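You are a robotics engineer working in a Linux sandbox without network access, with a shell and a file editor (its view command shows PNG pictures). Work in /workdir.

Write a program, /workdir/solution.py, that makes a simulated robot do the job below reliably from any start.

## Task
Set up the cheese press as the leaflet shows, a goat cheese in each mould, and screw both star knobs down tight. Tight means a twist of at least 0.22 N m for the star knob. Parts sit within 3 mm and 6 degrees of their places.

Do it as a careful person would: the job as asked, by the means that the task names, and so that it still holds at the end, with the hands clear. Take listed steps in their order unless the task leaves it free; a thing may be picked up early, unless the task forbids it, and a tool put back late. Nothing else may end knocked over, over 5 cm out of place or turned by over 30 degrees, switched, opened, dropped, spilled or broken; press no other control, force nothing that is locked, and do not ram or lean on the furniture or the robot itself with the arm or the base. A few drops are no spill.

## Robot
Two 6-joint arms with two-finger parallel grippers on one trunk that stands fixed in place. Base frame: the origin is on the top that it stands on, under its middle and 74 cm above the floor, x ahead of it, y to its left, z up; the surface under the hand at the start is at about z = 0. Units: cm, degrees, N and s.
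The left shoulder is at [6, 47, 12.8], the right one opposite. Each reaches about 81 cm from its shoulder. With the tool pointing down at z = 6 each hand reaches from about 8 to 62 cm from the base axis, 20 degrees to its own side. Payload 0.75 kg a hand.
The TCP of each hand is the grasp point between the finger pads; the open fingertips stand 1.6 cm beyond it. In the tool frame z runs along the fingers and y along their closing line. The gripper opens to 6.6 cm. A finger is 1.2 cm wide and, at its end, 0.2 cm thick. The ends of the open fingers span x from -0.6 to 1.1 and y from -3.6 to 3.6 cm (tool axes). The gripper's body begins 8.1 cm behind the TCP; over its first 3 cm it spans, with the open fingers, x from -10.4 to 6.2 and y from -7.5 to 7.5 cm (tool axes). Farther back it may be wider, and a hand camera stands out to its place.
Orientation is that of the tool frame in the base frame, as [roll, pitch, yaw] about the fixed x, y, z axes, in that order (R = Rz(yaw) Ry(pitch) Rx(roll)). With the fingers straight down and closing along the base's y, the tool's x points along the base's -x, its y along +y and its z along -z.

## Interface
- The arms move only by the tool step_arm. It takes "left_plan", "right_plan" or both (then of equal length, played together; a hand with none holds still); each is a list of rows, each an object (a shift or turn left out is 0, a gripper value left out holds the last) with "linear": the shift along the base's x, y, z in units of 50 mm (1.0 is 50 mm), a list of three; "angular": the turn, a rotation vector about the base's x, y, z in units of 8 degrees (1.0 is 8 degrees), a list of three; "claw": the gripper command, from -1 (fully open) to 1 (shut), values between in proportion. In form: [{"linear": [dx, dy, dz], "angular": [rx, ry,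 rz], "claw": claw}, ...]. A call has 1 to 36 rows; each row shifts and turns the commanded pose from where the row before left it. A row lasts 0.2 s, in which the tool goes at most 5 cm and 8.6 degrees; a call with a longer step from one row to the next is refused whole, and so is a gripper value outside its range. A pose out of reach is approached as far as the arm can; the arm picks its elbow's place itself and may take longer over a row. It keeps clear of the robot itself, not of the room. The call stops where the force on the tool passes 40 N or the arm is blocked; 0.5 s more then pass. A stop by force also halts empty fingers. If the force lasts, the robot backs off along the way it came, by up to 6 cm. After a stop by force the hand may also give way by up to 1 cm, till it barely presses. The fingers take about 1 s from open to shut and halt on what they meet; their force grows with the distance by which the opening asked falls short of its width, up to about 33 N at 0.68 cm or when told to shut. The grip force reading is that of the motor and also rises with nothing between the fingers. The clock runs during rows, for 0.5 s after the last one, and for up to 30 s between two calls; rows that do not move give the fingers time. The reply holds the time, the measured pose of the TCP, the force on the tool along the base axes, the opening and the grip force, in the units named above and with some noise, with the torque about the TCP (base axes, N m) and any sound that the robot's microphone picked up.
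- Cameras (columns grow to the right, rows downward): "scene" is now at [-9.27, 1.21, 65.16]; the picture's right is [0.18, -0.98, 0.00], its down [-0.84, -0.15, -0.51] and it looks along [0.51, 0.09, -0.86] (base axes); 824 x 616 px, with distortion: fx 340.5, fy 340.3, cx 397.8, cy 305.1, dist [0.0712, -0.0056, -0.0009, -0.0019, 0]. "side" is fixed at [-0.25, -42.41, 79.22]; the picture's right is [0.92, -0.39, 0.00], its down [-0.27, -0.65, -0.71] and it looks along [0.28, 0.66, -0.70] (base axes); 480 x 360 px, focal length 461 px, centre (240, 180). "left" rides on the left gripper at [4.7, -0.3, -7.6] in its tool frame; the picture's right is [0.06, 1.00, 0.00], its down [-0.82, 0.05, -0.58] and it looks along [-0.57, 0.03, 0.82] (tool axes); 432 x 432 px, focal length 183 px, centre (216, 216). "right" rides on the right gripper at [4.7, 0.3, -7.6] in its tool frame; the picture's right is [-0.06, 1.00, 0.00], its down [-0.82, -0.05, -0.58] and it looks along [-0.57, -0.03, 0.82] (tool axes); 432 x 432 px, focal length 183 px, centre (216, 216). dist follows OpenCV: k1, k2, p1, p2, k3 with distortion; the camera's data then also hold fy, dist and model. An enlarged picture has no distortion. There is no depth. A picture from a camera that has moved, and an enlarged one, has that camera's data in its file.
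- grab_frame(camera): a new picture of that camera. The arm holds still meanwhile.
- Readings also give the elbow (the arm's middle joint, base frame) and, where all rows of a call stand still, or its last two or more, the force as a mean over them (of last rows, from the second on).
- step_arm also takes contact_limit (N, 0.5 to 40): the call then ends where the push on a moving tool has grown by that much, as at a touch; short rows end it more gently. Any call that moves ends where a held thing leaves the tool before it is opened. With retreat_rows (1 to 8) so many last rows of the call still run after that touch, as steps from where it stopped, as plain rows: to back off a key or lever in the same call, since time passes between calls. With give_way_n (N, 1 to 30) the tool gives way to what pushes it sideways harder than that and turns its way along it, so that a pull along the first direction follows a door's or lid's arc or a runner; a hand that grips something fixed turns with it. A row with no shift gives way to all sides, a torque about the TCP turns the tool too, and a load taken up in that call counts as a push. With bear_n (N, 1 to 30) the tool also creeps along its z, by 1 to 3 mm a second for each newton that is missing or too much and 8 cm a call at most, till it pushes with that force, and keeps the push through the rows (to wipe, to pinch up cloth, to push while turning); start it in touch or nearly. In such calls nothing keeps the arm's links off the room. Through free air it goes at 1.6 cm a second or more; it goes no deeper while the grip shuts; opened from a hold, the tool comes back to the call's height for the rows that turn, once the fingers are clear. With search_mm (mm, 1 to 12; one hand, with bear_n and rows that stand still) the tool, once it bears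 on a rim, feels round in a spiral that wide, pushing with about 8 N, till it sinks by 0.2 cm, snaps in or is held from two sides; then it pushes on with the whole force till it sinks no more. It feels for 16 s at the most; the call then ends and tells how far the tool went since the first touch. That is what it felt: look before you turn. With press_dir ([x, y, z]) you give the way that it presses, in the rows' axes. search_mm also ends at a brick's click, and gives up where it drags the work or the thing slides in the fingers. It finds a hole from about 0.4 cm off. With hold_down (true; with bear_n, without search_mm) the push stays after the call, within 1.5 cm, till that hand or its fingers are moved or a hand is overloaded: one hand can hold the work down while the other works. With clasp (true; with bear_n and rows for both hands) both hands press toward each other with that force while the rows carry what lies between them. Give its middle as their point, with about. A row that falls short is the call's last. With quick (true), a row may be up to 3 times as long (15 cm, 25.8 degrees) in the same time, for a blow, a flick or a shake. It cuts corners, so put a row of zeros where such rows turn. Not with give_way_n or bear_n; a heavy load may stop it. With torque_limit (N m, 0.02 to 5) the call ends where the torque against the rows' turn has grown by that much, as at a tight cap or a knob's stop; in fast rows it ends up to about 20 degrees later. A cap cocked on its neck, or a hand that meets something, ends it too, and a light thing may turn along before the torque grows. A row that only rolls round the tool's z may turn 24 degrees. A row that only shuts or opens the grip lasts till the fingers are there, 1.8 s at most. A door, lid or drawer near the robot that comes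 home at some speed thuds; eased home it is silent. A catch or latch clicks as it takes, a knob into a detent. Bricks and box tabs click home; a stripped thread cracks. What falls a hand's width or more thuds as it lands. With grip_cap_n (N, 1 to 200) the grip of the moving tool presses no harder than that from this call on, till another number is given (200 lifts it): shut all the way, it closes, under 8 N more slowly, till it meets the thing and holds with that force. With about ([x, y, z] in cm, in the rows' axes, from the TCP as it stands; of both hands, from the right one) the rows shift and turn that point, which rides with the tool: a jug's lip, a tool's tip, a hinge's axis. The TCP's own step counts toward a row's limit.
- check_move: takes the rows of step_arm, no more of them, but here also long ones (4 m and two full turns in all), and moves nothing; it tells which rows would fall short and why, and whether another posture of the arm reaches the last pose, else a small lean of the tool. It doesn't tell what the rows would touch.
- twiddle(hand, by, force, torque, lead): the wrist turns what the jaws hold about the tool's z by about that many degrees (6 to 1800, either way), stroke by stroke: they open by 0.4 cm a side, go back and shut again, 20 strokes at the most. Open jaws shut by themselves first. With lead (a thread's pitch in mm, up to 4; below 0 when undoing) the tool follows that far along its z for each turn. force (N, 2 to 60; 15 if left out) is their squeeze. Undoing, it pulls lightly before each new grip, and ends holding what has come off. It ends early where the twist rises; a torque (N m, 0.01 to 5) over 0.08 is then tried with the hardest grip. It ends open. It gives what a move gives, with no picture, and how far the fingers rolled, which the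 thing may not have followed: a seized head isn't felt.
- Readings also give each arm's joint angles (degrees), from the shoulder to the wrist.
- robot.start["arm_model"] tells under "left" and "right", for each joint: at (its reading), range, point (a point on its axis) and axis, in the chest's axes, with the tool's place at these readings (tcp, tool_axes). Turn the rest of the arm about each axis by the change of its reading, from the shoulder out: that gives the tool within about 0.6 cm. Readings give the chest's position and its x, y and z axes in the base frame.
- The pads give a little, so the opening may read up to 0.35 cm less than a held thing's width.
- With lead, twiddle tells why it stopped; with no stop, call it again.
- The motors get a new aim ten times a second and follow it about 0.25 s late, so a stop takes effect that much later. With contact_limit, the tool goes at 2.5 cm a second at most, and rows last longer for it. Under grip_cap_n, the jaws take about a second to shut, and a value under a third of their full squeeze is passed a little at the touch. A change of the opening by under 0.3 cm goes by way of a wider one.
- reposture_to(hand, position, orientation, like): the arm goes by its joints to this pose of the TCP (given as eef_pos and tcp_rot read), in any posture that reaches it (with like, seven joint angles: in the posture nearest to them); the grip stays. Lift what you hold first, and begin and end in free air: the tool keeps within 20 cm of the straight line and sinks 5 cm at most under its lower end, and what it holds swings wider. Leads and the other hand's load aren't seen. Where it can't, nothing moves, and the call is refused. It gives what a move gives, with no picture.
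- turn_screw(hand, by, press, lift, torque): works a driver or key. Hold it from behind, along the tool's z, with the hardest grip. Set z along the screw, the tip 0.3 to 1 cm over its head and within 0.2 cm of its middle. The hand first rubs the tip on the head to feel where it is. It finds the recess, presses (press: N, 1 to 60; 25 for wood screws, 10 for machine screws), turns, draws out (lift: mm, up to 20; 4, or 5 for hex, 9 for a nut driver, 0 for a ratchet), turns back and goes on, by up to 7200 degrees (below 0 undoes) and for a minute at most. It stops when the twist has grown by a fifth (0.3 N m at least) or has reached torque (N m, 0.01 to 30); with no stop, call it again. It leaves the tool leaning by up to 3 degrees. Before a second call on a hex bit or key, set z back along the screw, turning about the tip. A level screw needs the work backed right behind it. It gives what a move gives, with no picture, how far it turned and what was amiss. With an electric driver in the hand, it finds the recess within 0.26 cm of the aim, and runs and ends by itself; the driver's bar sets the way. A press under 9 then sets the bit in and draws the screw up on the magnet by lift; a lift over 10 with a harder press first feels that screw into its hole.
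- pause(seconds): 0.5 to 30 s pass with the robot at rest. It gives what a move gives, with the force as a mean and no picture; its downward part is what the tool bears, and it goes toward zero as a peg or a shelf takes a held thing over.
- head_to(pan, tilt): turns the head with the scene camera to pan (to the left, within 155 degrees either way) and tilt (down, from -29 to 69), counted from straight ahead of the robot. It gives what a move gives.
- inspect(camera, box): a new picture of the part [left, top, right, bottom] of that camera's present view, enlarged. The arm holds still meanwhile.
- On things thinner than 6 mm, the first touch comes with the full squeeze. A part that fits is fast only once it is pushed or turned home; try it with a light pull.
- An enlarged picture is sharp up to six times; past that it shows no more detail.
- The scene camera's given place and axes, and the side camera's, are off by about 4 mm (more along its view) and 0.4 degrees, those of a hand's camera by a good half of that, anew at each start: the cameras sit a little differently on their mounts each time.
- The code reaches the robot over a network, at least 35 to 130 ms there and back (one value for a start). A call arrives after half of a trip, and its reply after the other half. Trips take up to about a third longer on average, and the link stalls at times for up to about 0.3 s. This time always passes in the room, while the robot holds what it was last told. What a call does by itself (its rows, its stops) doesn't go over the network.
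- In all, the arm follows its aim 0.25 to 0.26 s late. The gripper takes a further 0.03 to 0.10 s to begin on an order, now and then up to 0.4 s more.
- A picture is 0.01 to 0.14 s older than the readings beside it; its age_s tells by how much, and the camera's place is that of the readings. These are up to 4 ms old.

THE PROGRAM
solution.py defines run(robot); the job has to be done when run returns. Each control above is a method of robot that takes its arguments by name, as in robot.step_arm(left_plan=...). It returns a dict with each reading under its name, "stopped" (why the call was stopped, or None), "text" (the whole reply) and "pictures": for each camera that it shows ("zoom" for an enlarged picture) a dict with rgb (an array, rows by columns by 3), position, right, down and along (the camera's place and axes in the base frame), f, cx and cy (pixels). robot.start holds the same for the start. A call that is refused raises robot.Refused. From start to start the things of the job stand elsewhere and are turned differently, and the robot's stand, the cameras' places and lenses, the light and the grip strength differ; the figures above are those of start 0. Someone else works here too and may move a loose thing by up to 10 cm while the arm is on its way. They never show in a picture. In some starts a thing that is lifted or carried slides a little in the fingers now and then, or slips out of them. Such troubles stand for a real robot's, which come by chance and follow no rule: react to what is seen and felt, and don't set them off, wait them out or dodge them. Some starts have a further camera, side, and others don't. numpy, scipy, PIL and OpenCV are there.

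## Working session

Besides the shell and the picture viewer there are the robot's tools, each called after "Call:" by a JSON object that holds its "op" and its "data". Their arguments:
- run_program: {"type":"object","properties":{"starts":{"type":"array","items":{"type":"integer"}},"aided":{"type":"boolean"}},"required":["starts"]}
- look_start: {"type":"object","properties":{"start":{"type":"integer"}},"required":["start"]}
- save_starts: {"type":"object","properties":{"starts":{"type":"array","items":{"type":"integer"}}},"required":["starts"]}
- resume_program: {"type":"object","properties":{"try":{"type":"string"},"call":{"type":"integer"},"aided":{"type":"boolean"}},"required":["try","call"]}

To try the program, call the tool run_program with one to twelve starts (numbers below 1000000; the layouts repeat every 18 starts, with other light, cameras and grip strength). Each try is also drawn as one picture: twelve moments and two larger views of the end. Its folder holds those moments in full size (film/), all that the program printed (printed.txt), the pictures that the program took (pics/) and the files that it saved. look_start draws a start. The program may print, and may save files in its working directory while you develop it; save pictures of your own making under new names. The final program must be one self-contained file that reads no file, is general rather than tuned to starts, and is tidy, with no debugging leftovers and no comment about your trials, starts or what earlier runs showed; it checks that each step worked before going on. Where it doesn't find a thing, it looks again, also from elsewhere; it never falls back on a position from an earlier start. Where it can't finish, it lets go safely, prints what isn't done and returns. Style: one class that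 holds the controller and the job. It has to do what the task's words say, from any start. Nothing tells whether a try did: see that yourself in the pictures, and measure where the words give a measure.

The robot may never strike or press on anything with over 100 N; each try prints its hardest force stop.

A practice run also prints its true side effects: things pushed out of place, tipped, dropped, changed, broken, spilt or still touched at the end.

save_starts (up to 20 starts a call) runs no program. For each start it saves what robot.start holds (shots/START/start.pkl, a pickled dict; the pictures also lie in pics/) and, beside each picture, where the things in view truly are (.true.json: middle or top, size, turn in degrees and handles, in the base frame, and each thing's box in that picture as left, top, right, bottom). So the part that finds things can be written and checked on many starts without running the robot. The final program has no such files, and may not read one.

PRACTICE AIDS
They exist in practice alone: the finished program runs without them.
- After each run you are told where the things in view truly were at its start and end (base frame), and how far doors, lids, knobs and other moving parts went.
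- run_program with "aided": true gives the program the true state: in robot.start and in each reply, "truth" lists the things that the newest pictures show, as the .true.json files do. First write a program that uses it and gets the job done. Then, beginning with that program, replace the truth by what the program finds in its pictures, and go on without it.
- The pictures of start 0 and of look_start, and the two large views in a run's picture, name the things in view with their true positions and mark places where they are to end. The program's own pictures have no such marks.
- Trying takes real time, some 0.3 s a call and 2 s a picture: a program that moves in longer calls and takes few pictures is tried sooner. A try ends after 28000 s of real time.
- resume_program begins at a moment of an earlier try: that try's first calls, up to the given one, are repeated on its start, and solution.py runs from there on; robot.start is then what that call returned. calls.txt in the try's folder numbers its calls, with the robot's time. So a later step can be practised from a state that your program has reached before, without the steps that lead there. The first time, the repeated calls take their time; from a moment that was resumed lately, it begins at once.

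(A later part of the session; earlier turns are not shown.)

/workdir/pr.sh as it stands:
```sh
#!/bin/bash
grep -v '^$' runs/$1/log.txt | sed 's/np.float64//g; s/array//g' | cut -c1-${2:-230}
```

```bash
            self.travel(arm, facing_down(place, -40 if arm.name == 'left' else 50))
            view, = self.hand_views(arm)
            fingers, trials = new_part('fingers', pose(turn=(90, 0, 0))), []
            for step in itertools.product((-0.4, 0.4), (-0.3, 0.3), (-0.4, 0.4)):
                view.T = shifted(arm.mount, step)
                view.T = inv(search([view], [fingers], [], (0.45, 0.35, 0.45, 0, 0, 0), np.zeros(3), leads=2)[0]) @ view.T
                fit([view], [(fingers, FIXED)], camera=spread(0.2, 0))
                trials.append((fingers.score, view.T))
            score, mount = max(trials, key=lambda trial: trial[0])
            self.log('mount', arm.name, gap(arm.mount, mount), round(score, 2))  # DBG
            if score > 0.7:
                arm.mount = mount
                self.look(arm)
            if arm.calibrated:
                return
        raise Mishap(f'the {arm.name} camera does not show the fingers and the parts clearly')

    def look_in_hand(self, arm, aim=None):
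        """Corrects the held part's place in the fingers. It gives the views, without what the hand and the part cover."""
        views = self.hand_views(arm, aim)
        for view in views:
            mask_hand(view, arm.opening)
        if not arm.held:
            return views
        best = None
        for reach in (None, (0.7, 0, 1.2, 0, 8, 0), (1.4, 0, 1.6, 0, 30, 0)):
            part = new_part(arm.held.kind, inv(arm.grip))
            if reach:
                part.T = search(views[:1], [part], [part], reach, np.array([PAD_X, 0, 1]), 2000, 4)[0] @ part.T
            fit(views, [(part, spread((0.2, 0.05, 0.2), (0.7, 3, 0.5)))], [part])
            if not best or part.score > best.score + 0.08:
                best = part
            if reach and best.score > 0.6:
                break
        self.log('    in hand', gap(inv(arm.grip), best.T), round(best.score, 2), round(best.shown))  # DBG
        self.draw(views, [best])  # DBG
        if best.score > 0.5:
            arm.grip = inv(best.T)
            arm.held.T = true_pose(arm) @ best.T
        if best.score < 0.6:
            self.step(arm, [{}] * 3)
        for view in views:
            cover(view, clouds_of([new_part(best.kind, inv(arm.grip))]))
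        return views

    def place_camera(self, view, expected, marks, wide):
        """Fits the view's camera to the parts that it shows; gives the share of the outlines found, and the pose."""
        view.T, others = expected.T, self.standing()
        reach = (0, 0, 0, 8, 8, 8) if wide else (0.9, 0.9, 0.6, 0, 0, 0)
        view.T = inv(search([view], marks, others, reach, view.T[:3, 3], 4000 if wide else 800, 3)[0]) @ view.T
        fit([view], [(p, FIXED) for p in marks], others, expected.doubt, (7, 5, 4, 3)[not wide:], gap(expected.T, view.T))
        return share_found(marks), view.T

    def look(self, arm, focus=None, aim=None):
        """Looks with the hand's camera: corrects the hand's pose, the held part's and those of the parts near by."""
        views = self.look_in_hand(arm, aim)
        expected, others = expect(arm, arm.mount), self.standing()
        view, view.T = views[0], expected.T
        marks = []
        for part in others:
            part.score = part.shown = 0.0
            near = norm(part.T[:3, 3] - view.T[:3, 3]) < 22 + 12 * np.abs(SHAPES[part.kind][0].rim).max()
            if part is not focus and part.state != 'stray' and near and len(outline(view, part, others).P) > 5:
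                marks.append(part)
        firm = marks + [focus] * bool(focus and focus.state != 'stray')
        trials = [self.place_camera(view, expected, firm, not arm.calibrated)]
        if trials[0][0] < 0.45 and len(firm) > 2:
            trials.append(self.place_camera(view, expected, firm, arm.calibrated))
        camera = max(trials, key=lambda trial: trial[0])[1]
        for view in views:
            view.T = camera
        before = [(p, p.T) for p in marks + [focus] * bool(focus)]
        doubts = [(p, on_table(p.kind, {'loose': 0.12, 'set': 0.03, 'anchor': 0}[p.state])) for p in marks]
        if focus and focus.state == 'stray':
            fit_freely(views, focus, others, 0.5)
            doubts.append((focus, spread(0.2, 2)))
        elif focus:
            settle_on(views[:1], focus, others, 1.0 if focus.state == 'loose' else 0.2, 4)
            doubts.append((focus, on_table(focus.kind, 0.3)))
        doubt = fit(views, doubts, others, expected.doubt, (4, 3, 2), gap(expected.T, camera))[0]
        trusted = share_found(firm) > (0.3 if arm.calibrated else 0.5) or bool(focus and focus.score > 0.7)
        self.log('   look' if trusted else '   NOLOOK', arm.name, gap(expected.T @ inv(arm.mount), views[0].T @ inv(arm.mount)), [round(t[0], 2) for t in trials], *[gap(T, p.T) for p, T in before if p is focus], ' '.join('%s%s:%.2f' % ('*' * (p is focus), p.kind[:3], p.score) for p, _ in before[::-1] if p.shown > 10))  # DBG
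        self.draw(views, [p for p, _ in before])  # DBG
        for part, T in before:
            if not trusted or part.score < 0.45 or (part is not focus and norm((T - camera)[:2, 3]) > 16):
                part.T = T
        if trusted:
            learn(arm, expected, views[0].T, doubt)
            arm.calibrated = True
        if arm.held:
            arm.held.T = true_pose(arm) @ inv(arm.grip)
        return views

    def hover(self, place):
        """Takes the hand that has the easiest way there over a place, and gives its arm; None if neither gets there."""
        ways = []
        for arm, turn, lean in itertools.product(self.arms, range(-90, 91, 30), (0, 20, 35)):
            x, y, _ = place - arm.shoulder
            tool = facing_down(place, np.degrees(np.arctan2(y, x)) + turn) @ pose(turn=(0, -lean, 0)) @ pose((0, 0, -7))
            rise = lifts(put(tool, hand_points(OPEN))[None], self.obstacles(), 1.5)[0]
            tool = shifted(tool, (0, 0, rise))
            ways.append((strain(arm, tool, 2) + rise / 3 + (lean / 20) ** 2, arm, tool))
        for cost, arm, tool in sorted(ways, key=lambda way: way[0]):
            if cost < 99 and posture_at(arm, tool) is not None:
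                self.ready(arm)
                self.set_gape(arm, OPEN)
                self.travel(arm, tool)
                return arm
        return None

    def examine(self, arm, part):
        """Tells from a close look whether a stray part sits in an open slot, stands on the table or lies otherwise."""
        views = self.look(arm, part, put(part.T, (0, 0, 0.7 * height(part.kind))))
        if part.kind in REVERSIBLE and part.T[2, 2] < 0:
            part.T = overturned(part)
        others = [p for p in self.standing() if p is not part]
        ground = new_part(part.kind, upright(part.T, part.T[:3, 3]))
        stand(ground, others)
        places = [(slot, seat_of(slot)) for slot in self.open_slots() if slot.kind == part.kind and part.kind != 'knob']
        for slot, seat in places + [(None, ground.T)]:
            if norm((part.T - seat)[:3, 3] * (1, 1, 0.6)) > 0.9 or tilt_of(part.T) > 20:
                continue
            trials = [new_part(part.kind, T) for T in (seat, upright(part.T, (*part.T[:2, 3], seat[2, 3])))]
            for trial in trials:
                fit(views, [(trial, on_table(part.kind, 0.15))], others + [trial])
            trial = max(trials, key=lambda p: p.score)
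            share = 0.55 if slot and slot.mouth > 0.7 else 0.85
            self.log('  examine', part.kind, bool(slot), 'free %.2f dz %.2f tilt %.1f' % (part.score, part.T[2, 3] - seat[2, 3], tilt_of(part.T)), 'seated %.2f' % trial.score, (trial.T - seat)[:2, 3])  # DBG
            if trial.score > max(0.35, share * part.score) and norm((trial.T - seat)[:2, 3]) < 0.6:
                part.T, part.state = trial.T, 'set' if slot else 'loose'
                if slot:
                    slot.part = part
                return
        if part.score < 0.45:
            self.forget(part)
            raise Mishap(f'the {part.kind} is not where it was expected')
        part.checked = True

    def seek(self, kind):
        """Looks closely for a part that is missing or was only glimpsed: there, in the open slots, and all around."""
        hints = [p for p in self.parts if p.kind == kind and p.state == 'stray' and not p.checked]
        spots = [(p, middle_of(p)) for p in hints[:1]]
        spots += [(None, put(seat_of(slot), (0, 0, height(kind)))) for slot in self.open_slots()]
        for hint, place in spots + [(None, None)] + [(None, np.array(place, float)) for place in SEARCH_PLACES]:
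            arm = place is not None and self.hover(place)
            self.forget(hint)
            known = len(self.parts)
            if arm:
                self.find_missing(self.look(arm, aim=place)[::-1], [kind], [hint.T] if hint else [])
            elif place is None:
                for arm in self.arms:
                    self.park(arm)
                self.find_missing(self.head_views(OUTER_AIMS), [kind])
            for part in self.parts[known:]:
                arm = part.state == 'stray' and self.hover(middle_of(part))
                if arm:
                    self.examine(arm, part)
            if any(p.kind == kind for p in self.parts[known:]):
                return
        raise Mishap(f'a {kind} is not to be found')

    # ------------------------------------------------------------ choosing a way

    def stance(self, arm, kind, T, grip, rises, but=None):
        """The cost and the pose of the best way to face a part at T with this grip; the hand must also reach above it."""
        level = 0 if kind in SYMMETRY else np.degrees(np.arctan2(T[2, 1], T[2, 0]))
        facings = [T @ pose(turn=(0, 0, level + a)) for a in range(0, 360, SYMMETRY.get(kind, 15))]
        facings = [F for F in facings if tilt_of(F @ grip) > 130 and abs((F @ grip)[2, 1]) < 0.45]
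        tools = [F @ grip for F in facings]
        costs = np.array([strain(arm, tool, rises[-1]) + (max(148 - tilt_of(tool), 0) / 9) ** 2 for tool in tools])
        near = [p for p in self.obstacles(but) if beside(p, T[:3, 3])[0].min() < 24]
        if (costs < 99).any():
            hand = hand_points(gape_for(kind))
            points = np.array([put(tool, hand) for tool in tools]) + (0, 0, rises[0])
            room = clearances(points, near)
            costs += (np.maximum(2 - room, 0) ** 2).sum(0) + 99 * (room.min(0) < 0.28) + 99 * (points[..., 2].min(1) < 0)
            for failed in self.failures:
                costs += [3 * (norm(gap(failed, tool) / (3, 3, 3, 6, 6, 6)) < 1) for tool in tools]
        for k in np.argsort(costs):
            if costs[k] < 99:
                postures = [posture_at(arm, shifted(tools[k], (0, 0, z))) for z in rises]
                if all(q is not None for q in postures) and not lifts(forearm(arm, postures[0])[None], near, 0.3)[0]:
                    return costs[k], facings[k]
        return np.inf, T

    def stance_at(self, arm, slot, grip):
        """The cost and the pose of the best way to set a part that is held with this grip into the slot."""
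        seat, kind = seat_of(slot), slot.kind
        tip = np.eye(4) if slot.on else tipped(kind, grip)
        mould = slot.on.part if slot.on and kind == 'cheese' else None
        cost, facing = self.stance(arm, kind, seat, tip @ grip, (drop_for(slot, grip), slot.mouth + 3.5), mould)
        if slot.on and kind == 'knob':
            return np.inf if askew(grip) else cost, pose(seat[:3, 3], (0, 0, straight_yaw(arm, seat[:3, 3]) + SWEEP))
        return cost, facing @ tip

    def choose(self, parts, slot):
        """The easiest way to bring one of the parts to the slot."""
        best = Record(cost=np.inf)
        for arm in self.arms:
            if arm.held is parts[0]:
                return Record(cost=self.stance_at(arm, slot, arm.grip)[0], arm=arm, slot=slot)
        poses = [(p, p.T) for p in parts] + [(p, overturned(p)) for p in parts if p.kind in REVERSIBLE and tilt_of(p.T) > 60]
        grips = grips_for(slot.kind, not slot.on, any(tilt_of(p.T) > 15 for p in parts))
        for arm, (cost, grip) in itertools.product(self.arms, grips):
            if cost < best.cost:
                cost += self.stance_at(arm, slot, grip)[0]
            for part, T in poses:
                if cost < best.cost:
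                    more, facing = self.stance(arm, part.kind, T, grip, (0, height(part.kind) / 2 + 4), part)
                    if cost + more < best.cost:
                        best = Record(cost=cost + more, arm=arm, slot=slot, part=part, facing=facing, grip=grip)
        return best

    def free_spots(self, kind):
        """Slots on the bare table: first those with much room and near to both arms."""
        length, width = SHAPES[kind][0].half or (0, SHAPES[kind][0].r)
        turns = [pose(turn=(0, 0, yaw)) for yaw in range(0, 180, 30 if length else 180)]
        spine = np.outer(np.linspace(-length, length, int(length) + 1), (1, 0, 0))
        places = TABLE[::6, ::6].reshape(-1, 3)
        points = places[:, None, None] + np.array([put(T, spine) for T in turns])
        room = np.min([beside(p, points)[0].min((0, 3)) for p in self.obstacles()], 0) - width
        far = np.max([np.linalg.norm((places - arm.shoulder)[:, :2], axis=1) for arm in self.arms], 0)
        remote = 0.3 * np.maximum(far - 53, 0) + np.maximum(15 - np.linalg.norm(places, axis=1), 0)
        costs = np.maximum(5 - room, 0) + 99 * (room < 1.2) + remote[:, None]
        for _ in range(10):
            k, turn = np.unravel_index(costs.argmin(), costs.shape)
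            if costs[k, turn] < 99:
                yield new_slot(kind, None, shifted(turns[turn], places[k]), 0, 0.03)
            costs[np.linalg.norm(places - places[k], axis=1) < 4] = 99

    def plan(self, slot):
        """The next move toward filling a slot: straight there, or to a free spot from where the way is easier."""
        for state in ('held', 'stray', 'loose'):
            parts = [p for p in self.parts if p.kind == slot.kind and p.state == state]
            if parts:
                break
        best = self.choose(parts, slot)
        handicap = 2 if state == 'loose' and slot.kind not in LONG else 8
        for spot in self.free_spots(slot.kind) if best.cost > handicap + 3 else ():
            way = self.choose(parts, spot)
            if way.cost + handicap < best.cost:
                way.cost = max(way.cost, self.choose([new_part(slot.kind, spot.T)], slot).cost) + handicap
                best = min(best, way, key=lambda way: way.cost)
            if best.cost < handicap + 3:
                break
        if best.cost == np.inf:
            raise Mishap(f'no {slot.kind} can be brought to its place')
        self.log('plan', slot.kind, state, best.arm.name, 'cost %.1f' % best.cost, *([best.facing[:2, 3], 'yaw %.0f' % yaw_of(best.facing), best.grip[:3, 2]] if state != 'held' else []), '' if best.slot.on else best.slot.T[:2, 3])  # DBG
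        return best

    # ------------------------------------------------------------ handling

    def pick(self, arm, part, grip):
        kind, rise, expected = part.kind, rise_for(part, grip), middle_of(part)
        self.failures.append(part.T @ grip)
        self.travel(arm, shifted(part.T @ grip, (0, 0, rise + 3)))
        self.set_gape(arm, gape_for(kind))
        for z, aim in ((rise + 3, None), (rise, expected)):
            self.steer(arm, shifted(part.T @ grip, (0, 0, z)), 0.7 if aim is None else 0.2)
            self.look(arm, part, aim)
            if part.score < (0.7 if kind in LONG and part.state == 'loose' else 0.5) or norm(middle_of(part) - expected) > 0.9:
                part.state, part.checked = 'stray', False
                self.failures.pop()
                raise Mishap(f'the {kind} is not where it was')
        part.T = shifted(part.T, (0, 0, max(-lowest(part), 0)))
        self.steer(arm, shifted(part.T @ grip, (0, 0, rise)), 0.08)
        if self.lower(arm, part.T @ grip, 0.6) > 0.3:
            raise Mishap(f'the fingers did not get down beside the {kind}')
        self.steer(arm, part.T @ grip, 0.1)
        off = put(inv(part.T @ grip), true_pose(arm)[:3, 3])
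        if not self.grab(arm, kind, SQUEEZE[kind]):
            raise Mishap(f'the fingers did not close on the {kind}')
        self.failures.pop()
        arm.held, arm.grip, part.state = part, grip @ pose(off * (1, 0, 1)), 'held'
        self.rise(arm, 2.5)
        self.look_in_hand(arm, middle_of(part))

    def sink(self, arm, goal, pace):
        """Lowers the held part to a pose. It gives the height that its foot has left, also where it gave in the fingers."""
        self.lower(arm, goal @ arm.grip, pace)
        self.look_in_hand(arm, middle_of(arm.held))
        solid = SHAPES[arm.held.kind][0]
        foot = np.c_[solid.rim * (1, bool(solid.r)), np.zeros(len(solid.rim))]
        return (put(arm.held.T, foot) - put(goal, foot))[:, 2].max()

    def put_down(self, arm, slot):
        """Brings the held part over the slot and lowers it in."""
        kind, grip = slot.kind, arm.grip
        cost, facing = self.stance_at(arm, slot, grip)
        if cost == np.inf:
            raise Mishap(f'there is no room to set the {kind} down')
        turn = inv(seat_of(slot)) @ facing

        def part_at(z, offer=(0, 0, 0)):
            return seat_of(slot) @ pose((*offer[:2], z), (0, 0, offer[2])) @ turn
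        self.travel(arm, part_at(slot.mouth + 3.5) @ arm.grip)
        self.look(arm)
        for offer in OFFERS:
            self.steer(arm, part_at(slot.mouth + 3.3) @ arm.grip, 0.2 if kind in LONG else 0.12)
            self.look(arm, aim=None if kind in LONG else put(seat_of(slot), (0, 0, slot.mouth + 1.5)))
            if norm(gap(grip, arm.grip)[3:]) > 7 or (slot.on and kind == 'knob' and askew(arm.grip)):
                raise Mishap(f'the {kind} has turned in the fingers')
            if slot.on and kind in LONG:
                self.look_from_head(arm)
                self.steer(arm, part_at(slot.mouth + 0.7) @ arm.grip, 0.15)
                self.look_from_head(arm)
            elif slot.on and share_found(self.press_parts()) < 0.35:
                raise Mishap('the press is not where it was')
            self.steer(arm, part_at(slot.mouth + 0.35, offer) @ arm.grip, 0.05)
            if slot.on and kind == 'knob':
                left = self.lower(arm, part_at(slot.drop) @ arm.grip, 0.25)
                self.log('  knob on the rod, left %.2f' % left)  # DBG
                return
            z, pace = slot.mouth - 0.8, 0.25
            while True:
                end = drop_for(slot, arm.grip)
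                left = self.sink(arm, part_at(max(z, end), offer), pace)
                self.log('  sunk' if left <= 0.33 else '  BLOCKED', kind, offer, 'z %.1f left %.2f' % (max(z, end), left))  # DBG
                if left > 0.33 or z <= end:
                    break
                z, pace = z - 2.4, 0.6
            if left <= 0.33 or not slot.on or max(z, end) + left < min(slot.mouth - 0.5, end + 0.9):
                return
            self.rise(arm, slot.mouth + 1.5 - max(z, end))
        raise Mishap(f'the {kind} did not go into its place')

    def release(self, arm, slot):
        """Lets go of the held part in a slot, and checks that it sits there."""
        part, seat = arm.held, seat_of(slot)
        arm.held, part.state, part.checked = None, 'stray', False
        self.set_gape(arm, gape_for(part.kind))
        foot = put(part.T, (0, 0, 0))
        part.T = upright(part.T, (*foot[:2], seat[2, 3]))
        top = seat[2, 3] + max(height(part.kind), slot.mouth)
        self.rise(arm, top + 2.8 - fingertips(true_pose(arm), part.kind)[:, 2].min())
        self.examine(arm, part)
        if part.state == 'stray':
            raise Mishap(f'the {part.kind} does not sit in its place')

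    def fill(self, slot):
        """Does the next move toward filling the slot."""
        glimpsed = any(p.kind == slot.kind and p.state == 'stray' and not p.checked for p in self.parts)
        if (glimpsed or self.missing()[slot.kind]) and not any(arm.held for arm in self.arms):
            self.seek(slot.kind)
            return
        way = self.plan(slot)
        self.ready(way.arm)
        if not way.arm.held:
            way.part.T = way.facing
            self.pick(way.arm, way.part, way.grip)
            self.trouble(way)  # DBG
        self.put_down(way.arm, way.slot)
        if way.slot.on and slot.kind == 'knob':
            self.start_thread(way.arm, slot)
            return
        self.release(way.arm, way.slot)
        if way.slot.on and slot.kind == 'bar':
            self.survey()

    # ------------------------------------------------------------ the knobs

    def roll(self, arm, end, pace=23, **options):
        """Rolls the wrist alone toward the end of its clockwise (1) or anticlockwise (-1) sweep; tells whether it went freely."""
        axis = chain(arm, arm.q + arm.lead - play_of(arm, arm.q)[1])[1][5]
        by = -np.sign(axis[2]) * end * SWEEP - arm.q[5]
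        n = int(abs(by) / pace) + 1
        before = true_pose(arm)  # DBG
        free = self.step(arm, [{'angular': (axis * by / n / 8).tolist()}] * min(n, 36), **options)
        self.log('    roll', arm.name, 'by %.0f to %.1f' % (by, arm.q[5]), (true_pose(arm) - before)[:3, 3], true_pose(arm)[:3, 2], self.robot.last[arm.name + '_contact_force'], self.robot.last[arm.name + '_torque'], arm.opening)  # DBG
        return free

    def knob_grip(self, arm, knob):
        """The hand's pose on the knob that is nearest to its present one."""
        facing = yaw_of(true_pose(arm) @ inv(grip_of('knob', 0)))
        return pose(knob.T[:3, 3], (0, 0, facing + wrap(yaw_of(knob.T) - facing, 60))) @ grip_of('knob', 0)

    def screw(self, arm, slot, knob, pace):
        """Turns the knob in the fingers by one sweep of the wrist, or till it is tight; tells whether it went freely."""
        start, yaw = arm.q[5], yaw_of(knob.T)
        free = self.roll(arm, 1, pace, torque_limit=TIGHT)
        angle = abs(arm.q[5] - start)
        slot.turns += angle / 360
        slot.T[2, 3] = ROD_TOP - min(slot.turns, 7) * PITCH
        knob.T = pose((*knob.T[:2, 3], slot.T[2, 3]), (0, 0, yaw - angle))
        return free

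    def take_knob(self, arm, slot):
        """Grips a knob on its rod."""
        self.steer(arm, self.knob_grip(arm, slot.part), 0.1)
        if not self.grab(arm, 'knob', 33):
            if arm.opening < 2:
                self.forget(slot.part)
                slot.part, slot.turns, slot.stops, slot.T[2, 3] = None, 0.0, 0, ROD_TOP
            raise Mishap('the fingers did not close on the knob')

    def wind_back(self, arm, knob):
        """Opens the fingers around a knob, rolls back for the next sweep and looks where the knob is."""
        self.set_gape(arm, gape_for('knob'))
        self.roll(arm, -0.8)
        self.look(arm, knob, middle_of(knob))

    def start_thread(self, arm, slot):
        """Turns the knob that rests on its rod till the thread holds it."""
        knob = arm.held
        if not self.screw(arm, slot, knob, 12):
            self.roll(arm, -1)
            slot.turns, slot.T[2, 3] = 0.0, ROD_TOP
            raise Mishap('the knob does not take the thread')
        knob.T = upright(knob.T, seat_of(slot)[:3, 3])
        arm.held, knob.state, slot.part = None, 'set', knob
        self.wind_back(arm, knob)
        self.take_knob(arm, slot)
        self.screw(arm, slot, knob, 23)
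        self.wind_back(arm, knob)
        self.rise(arm, 3)

    def tighten(self):
        """Screws both knobs down by turns. Each hand holds its knob while the other turns, so the press stays put."""
        pairs = list(zip(self.arms, sorted(self.slots[-2:], key=lambda slot: -seat_of(slot)[1, 3])))
        for arm, slot in pairs:
            knob = slot.part
            facing = pose(knob.T[:3, 3], (0, 0, straight_yaw(arm, knob.T[:3, 3]) + 0.8 * SWEEP))
            self.travel(arm, shifted(facing @ grip_of('knob', 0), (0, 0, 3)))
            self.wind_back(arm, knob)
            self.steer(arm, shifted(self.knob_grip(arm, knob), (0, 0, 2)), 0.1)
        while any(slot.stops < 2 for _, slot in pairs):
            self.checkpoint('tighten')  # DBG
            for arm, slot in pairs:
                self.take_knob(arm, slot)
            for arm, slot in pairs:
                if slot.stops < 2:
                    free = self.screw(arm, slot, slot.part, 3 if slot.stops else 12 if slot.turns > 4.7 else 23)
                    slot.stops = 0 if free or arm.twist < 0.8 * TIGHT else slot.stops + 1
                    self.log('  knob', arm.name, 'turns %.2f' % slot.turns, slot.stops, arm.twist)  # DBG
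                    if slot.turns > 12 or not (free or slot.stops):
                        raise Mishap('a knob does not come tight')
            for arm, _ in pairs:
                self.set_gape(arm, gape_for('knob'))
            for arm, slot in pairs:
                if any(slot.stops < 2 for _, slot in pairs):
                    self.wind_back(arm, slot.part)

    # ------------------------------------------------------------ the whole

    def get_clear(self):
        """Lets go of what is gripped but not carried, and lifts the hands straight off their work."""
        self.note(self.robot.pause(seconds=2))
        for arm in self.arms:
            if arm.shut and not arm.held:
                self.set_gape(arm, arm.opening + 1.4)
        for arm in self.arms:
            if norm(true_pose(arm)[:3, 3] - PARK[arm.name]) > 4:
                self.rise(arm, np.clip(ROD_TOP + 5 - true_pose(arm)[2, 3], 3, 7))

    def advance(self, troubled):
        """Does the next piece of the job; after a mishap, it first takes stock."""
        if troubled:
            self.get_clear()
        if not self.parts:
            self.find_press()
        elif troubled:
            self.survey()
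        self.checkpoint((self.open_slots() or [Record(kind='tighten')])[0].kind)  # DBG
        if self.open_slots():
            self.fill(self.open_slots()[0])
        else:
            self.tighten()

    def withdraw(self):
        """Sets down what a hand still holds, and takes both hands clear."""
        self.get_clear()
        for arm in self.arms:
            for spot in self.free_spots(arm.held.kind) if arm.held else ():
                if arm.held and self.stance_at(arm, spot, arm.grip)[0] < np.inf:
                    self.put_down(arm, spot)
                    self.release(arm, spot)
            self.park(arm)

    def attempt(self, action, *arguments):
        """Tells whether an action went through without a mishap."""
        try:
            action(*arguments)
        except (Mishap, self.robot.Refused) as mishap:
            self.log('MISHAP', mishap)  # DBG
            print(f'Trouble: {mishap}.')
            return False
        return True

    def work(self):
        fewest, idle, fine = np.inf, 0, True
        while self.left_to_do() and idle < PATIENCE:
            fine = self.attempt(self.advance, not fine)
            idle = 0 if len(self.left_to_do()) < fewest else idle + 1
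            fewest = min(fewest, len(self.left_to_do()))
        if not any(self.attempt(self.withdraw) for _ in range(3)):
            print('Not done: the hands are not clear.')
        for item in self.left_to_do():
            print(f'Not done: {item}.')


def run(robot):
    CheesePress(robot).work()
E
python3 - <<'E'
from sub import *
sub('b_arm.py','''def straight_yaw''','''def posture_at(arm, goal):
    """The joint readings for a pose with the fingers pointing more or less down; None where it is out of reach."""
    return joints_for(arm, goal, posture_for(arm, goal))


def straight_yaw''')
sub('b_arm.py','''    goal = facing_down(place + (0, 0, 4), yaw)
    q = joints_for(arm, goal, posture_for(arm, goal))
''','''    q = posture_at(arm, facing_down(place + (0, 0, 4), yaw))
''')
sub('b_arm.py','''    q = np.array([heading * arm.axes[0, 2], 10, 80, 0, 90, wrap(yaw_of(goal) - heading - 180) * -arm.axes[0, 2]])
    return q''','''    return np.array([heading * arm.axes[0, 2], 10, 80, 0, 90, wrap(yaw_of(goal) - heading - 180) * -arm.axes[0, 2]])''')
sub('b_arm.py',"held=None, grip=None)","shut=False, held=None, grip=None)")
E
grep -n "stopped" runs/017_start5/log.txt | head -3; grep -h "stopped\|ound" runs/015_start*/log.txt runs/014*/log.txt | cut -c1-260 | head -20; cat runs/015_start5/pics/00[2-4]*.json | head -c 1500
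```

```text
154:     <1191 step_arm: stopped in row 11 (right hand): the torque grew by the amount asked; the commanded pose is now the measured one>
162:     <1200 step_arm: stopped in row 3 (left hand): the torque grew by the amount asked; the commanded pose is now the measured one>
169:     <1209 step_arm: stopped in row 2 (right hand): the torque grew by the amount asked; the commanded pose is now the measured one>
     <97 step_arm: stopped in row 1 (left hand): the held thing left the tool; the commanded pose is now the measured one>
  97  111 MISHAP the left arm was stopped: stopped in row 1 (left hand): the held thing left the tool; the commanded pose is now the measured one
     <170 step_arm: stopped in row 10 (left hand): the held thing left the tool; the commanded pose is now the measured one>
 170  184 MISHAP the left arm was stopped: stopped in row 10 (left hand): the held thing left the tool; the commanded pose is now the measured one
     <585 step_arm: heard: thud | stopped in row 22 (left hand): the held thing left the tool; the commanded pose is now the measured one>
 585  606 MISHAP the left arm was stopped: stopped in row 22 (left hand): the held thing left the tool; the commanded pose is now the measured one
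     <305 step_arm: stops so far: 1 | stopped in row 6 (left hand): the arm was blocked (hand on something outside); the commanded pose is now the measured one>
 305  298 MISHAP the left arm was stopped: stopped in row 6 (left hand): the arm was blocked (hand on something outside); the commanded pose is now the measured one
     <315 step_arm: stops so far: 2, the hardest at 42 N | stopped in row 21 (left hand): the force on the tool passed its limit at 42 N (the readings are from after the stop); the commanded pose is now the measured one>
 315  318 MISHAP the left arm was stopped: stopped in row 21 (left hand): the force on the tool passed its limit at 42 N (the readings are from after the stop); the commanded pose is now the measured one
     <324 step_arm: stops so far: 3, the hardest at 44 N | stopped in row 22 (left hand): the force on the tool passed its limit at 44 N (the readings are from after the stop); the commanded pose is now the measured one>
 324  337 MISHAP the left arm was stopped: stopped in row 22 (left hand): the force on the tool passed its limit at 44 N (the readings are from after the stop); the commanded pose is now the measured one
     <333 step_arm: stops so far: 4, the hardest at 45 N | stopped in row 22 (left hand): the force on the tool passed its limit at 45 N (the readings are from after the stop); the commanded pose is now the measured one>
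 333  355 MISHAP the left arm was stopped: stopped in row 22 (left hand): the force on the tool passed its limit at 45 N (the readings are from after the stop); the commanded pose is now the measured one
     <59 step_arm: stopped in row 1 (right hand): the held thing left the tool; the commanded pose is now the measured one>
  59   70 MISHAP the right arm was stopped: stopped in row 1 (right hand): the held thing left the tool; the commanded pose is now the measured one
     <512 step_arm: the left upper arm leant on something, up to 6 N | stopped in row 34 (left hand): the held thing left the tool; the commanded pose is now the measured one>
    raise Mishap(f'the {arm.name} arm was stopped: {reply["stopped"]}')
<run_path>.Mishap: the left arm was stopped: stopped in row 34 (left hand): the held thing left the tool; the commanded pose is now the measured onegrep: runs/014*/log.txt: No such file or directory
cat: 'runs/015_start5/pics/00[2-4]*.json': No such file or directory
```

```bash
cd /workdir; grep -l "leant" runs/*/log.txt; grep -l "hand on something" runs/*/log.txt; grep -h -c leant runs/015*/log.txt | tr '\n' ' '; for f in $(grep -l "leant" runs/*/log.txt); do grep -B14 -A3 leant $f | cut -c1-170; done; ls runs/015_start5/pics | head; ls runs/015_start5
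```

```text
runs/015_start4/log.txt
runs/015_start11/log.txt
0 0 0 0 0 0 0 1 0 0 0 0  499  510     steer 3 miss 0.06
 500  511       lower 0.83 [-0.15 -0.01 -0.02 -0.12  0.05  0.08] [1.0, -4.0, 1.1]
 501  512       lower 0.62 [-0.15 -0.   -0.06 -0.12  0.15 -0.06] [-0.3, 0.1, 1.1]
 502  512       lower 0.41 [-0.12  0.04 -0.06  0.17  0.27 -0.08] [-0.1, -2.0, 2.8]
 503  513       lower 0.21 [-0.11  0.04 -0.09  0.08  0.17 -0.17] [-0.2, -2.2, 4.1]
 504  514       lower 0.00 [-0.07  0.05 -0.    0.08  0.18 -0.27] [0.5, -1.5, 2.9]
 504  514   entered bar 0 left -0.00
 505  515       lower 6.23 [-0.06  0.    0.02 -0.11  0.08 -0.37] [0.0, -1.7, 4.9]
 506  516       lower 5.66 [-0.06 -0.03  0.36 -0.51  0.05 -0.4 ] [1.6, -3.5, 10.9]
 507  516       lower 5.66 [-0.1  -0.06  0.08 -0.47 -0.53 -0.52] [-0.6, 0.5, 4.8]
 508  517       lower 5.10 [-0.11 -0.11  0.44 -0.47 -0.53 -0.53] [0.4, -4.9, 12.1]
 509  518       lower 5.10 [-0.08 -0.12  0.35 -0.69 -0.16 -0.36] [1.0, -5.5, 16.6]
 509  518   seated bar left 5.45
 509  518 MISHAP the bar is stuck on its way down
     <512 step_arm: the left upper arm leant on something, up to 6 N | stopped in row 34 (left hand): the held thing left the tool; the commanded pose is now the measured
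Traceback (most recent call last):
  File "solution.py", line 1318, in work
    self.fill(slot)
000_left.json
000_left.png
000_right.json
000_right.png
000_scene.json
000_scene.png
000_side.json
000_side.png
005_scene.json
005_scene.png
calls.txt
ck
film
film.png
log.txt
ov
pics
plays.pkl
printed.txt
solution.py
```

```bash
cd /workdir; ls runs/015_start5/pics | sed -n 9,18p; cat runs/015_start5/pics/005_scene.json; echo; for f in $(ls runs/015_start5/pics/*zoom*.json | head -2); do cat $f; echo; done; ./pr.sh 015_start11 170 | grep -B12 -A3 "hand on something"; grep -n "slip\|left the tool" -A3 runs/014*16/log.txt | head
```

```text
005_scene.json
005_scene.png
006_zoom.json
006_zoom.png
007_zoom.json
007_zoom.png
013_zoom.json
013_zoom.png
014_zoom.json
014_zoom.png
{"position": [-8.99, 1.49, 65.53], "right": [0.2083, -0.9781, 0.0], "down": [-0.8111, -0.1727, -0.5588], "along": [0.5465, 0.1164, -0.8293], "f": 329.2, "cx": 397.8, "cy": 305.1, "fy": 328.9, "dist": [0.0712, -0.0056, -0.0009, -0.0019, 0], "model": "radial", "age_s": 0.034}
{"position": [-8.99, 1.49, 65.53], "right": [0.2083, -0.9781, 0.0], "down": [-0.8111, -0.1727, -0.5588], "along": [0.5465, 0.1164, -0.8293], "f": 959.6, "cx": 662.1, "cy": 329.3, "age_s": 0.024}
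{"position": [-8.99, 1.49, 65.53], "right": [0.2083, -0.9781, 0.0], "down": [-0.8111, -0.1727, -0.5588], "along": [0.5465, 0.1164, -0.8293], "f": 959.6, "cx": 253.2, "cy": 255.2, "age_s": 0.034}
 290  281       lower 0.21 [ 0.07  0.11 -0.08  0.11 -0.16 -0.09] [0.4, -1.7, 3.9]
 291  282       lower 0.00 [ 0.08  0.08  0.11  0.02 -0.19 -0.1 ] [0.9, -0.5, 3.0]
 291  282   entered cheese 0 left 0.11
 292  283       lower 1.58 [ 0.05  0.24 -0.06  0.11 -0.14 -0.09] [0.2, -1.2, 4.1]
 293  284       lower 1.05 [ 0.09  0.09  0.23 -0.09 -0.19 -0.13] [-0.8, 2.3, 2.4]
 294  284       lower 1.05 [ 0.06 -0.08 -0.01 -0.19 -0.21 -0.16] [0.2, 0.0, 2.5]
 295  285       lower 0.53 [-0.08  0.14 -0.26  0.33 -0.01  0.27] [0.4, -1.7, 3.3]
 296  286       lower 0.00 [-0.07  0.08 -0.21  0.35 -0.09  0.31] [1.6, -1.0, 4.6]
 296  286   seated cheese left -0.21
 301  290    look left [-0.05 -0.08  0.01  0.15 -0.08  0.06] [0.73] bas:0.83 pla:0.77 bar:1.00 mou:0.88 mou:0.89 mou:0.83 che:0.70 spr:0.93 kno:0.89 col:0.81 col:0.89 *ch
 302  291 ======== checkpoint cheese
 302  291 fetch cheese [57.07  9.18] left cost 4.6 yaw -37 [ 0.34  0.   -0.94] 
     <305 step_arm: stops so far: 1 | stopped in row 6 (left hand): the arm was blocked (hand on something outside); the commanded pose is now the measured one>
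 305  298 MISHAP the left arm was stopped: stopped in row 6 (left hand): the arm was blocked (hand on something outside); the commanded pose is now the measured one
 313  308 survey {} bas(19.4,4.0):0.77 pla(19.5,3.9):0.90 bar(47.0,4.3):1.00 boa(28.2,35.7):0.91 mou(19.6,4.0):0.98 mou(18.7,-2.5):0.95 mou(20.2,10.6):0.98 che(20.1,10.6)
 314  311 ======== checkpoint cheese
 314  311 fetch cheese [58.47  9.42] left cost 5.4 yaw -21 [ 0.5   0.   -0.87] grep: runs/014*16/log.txt: No such file or directory
```

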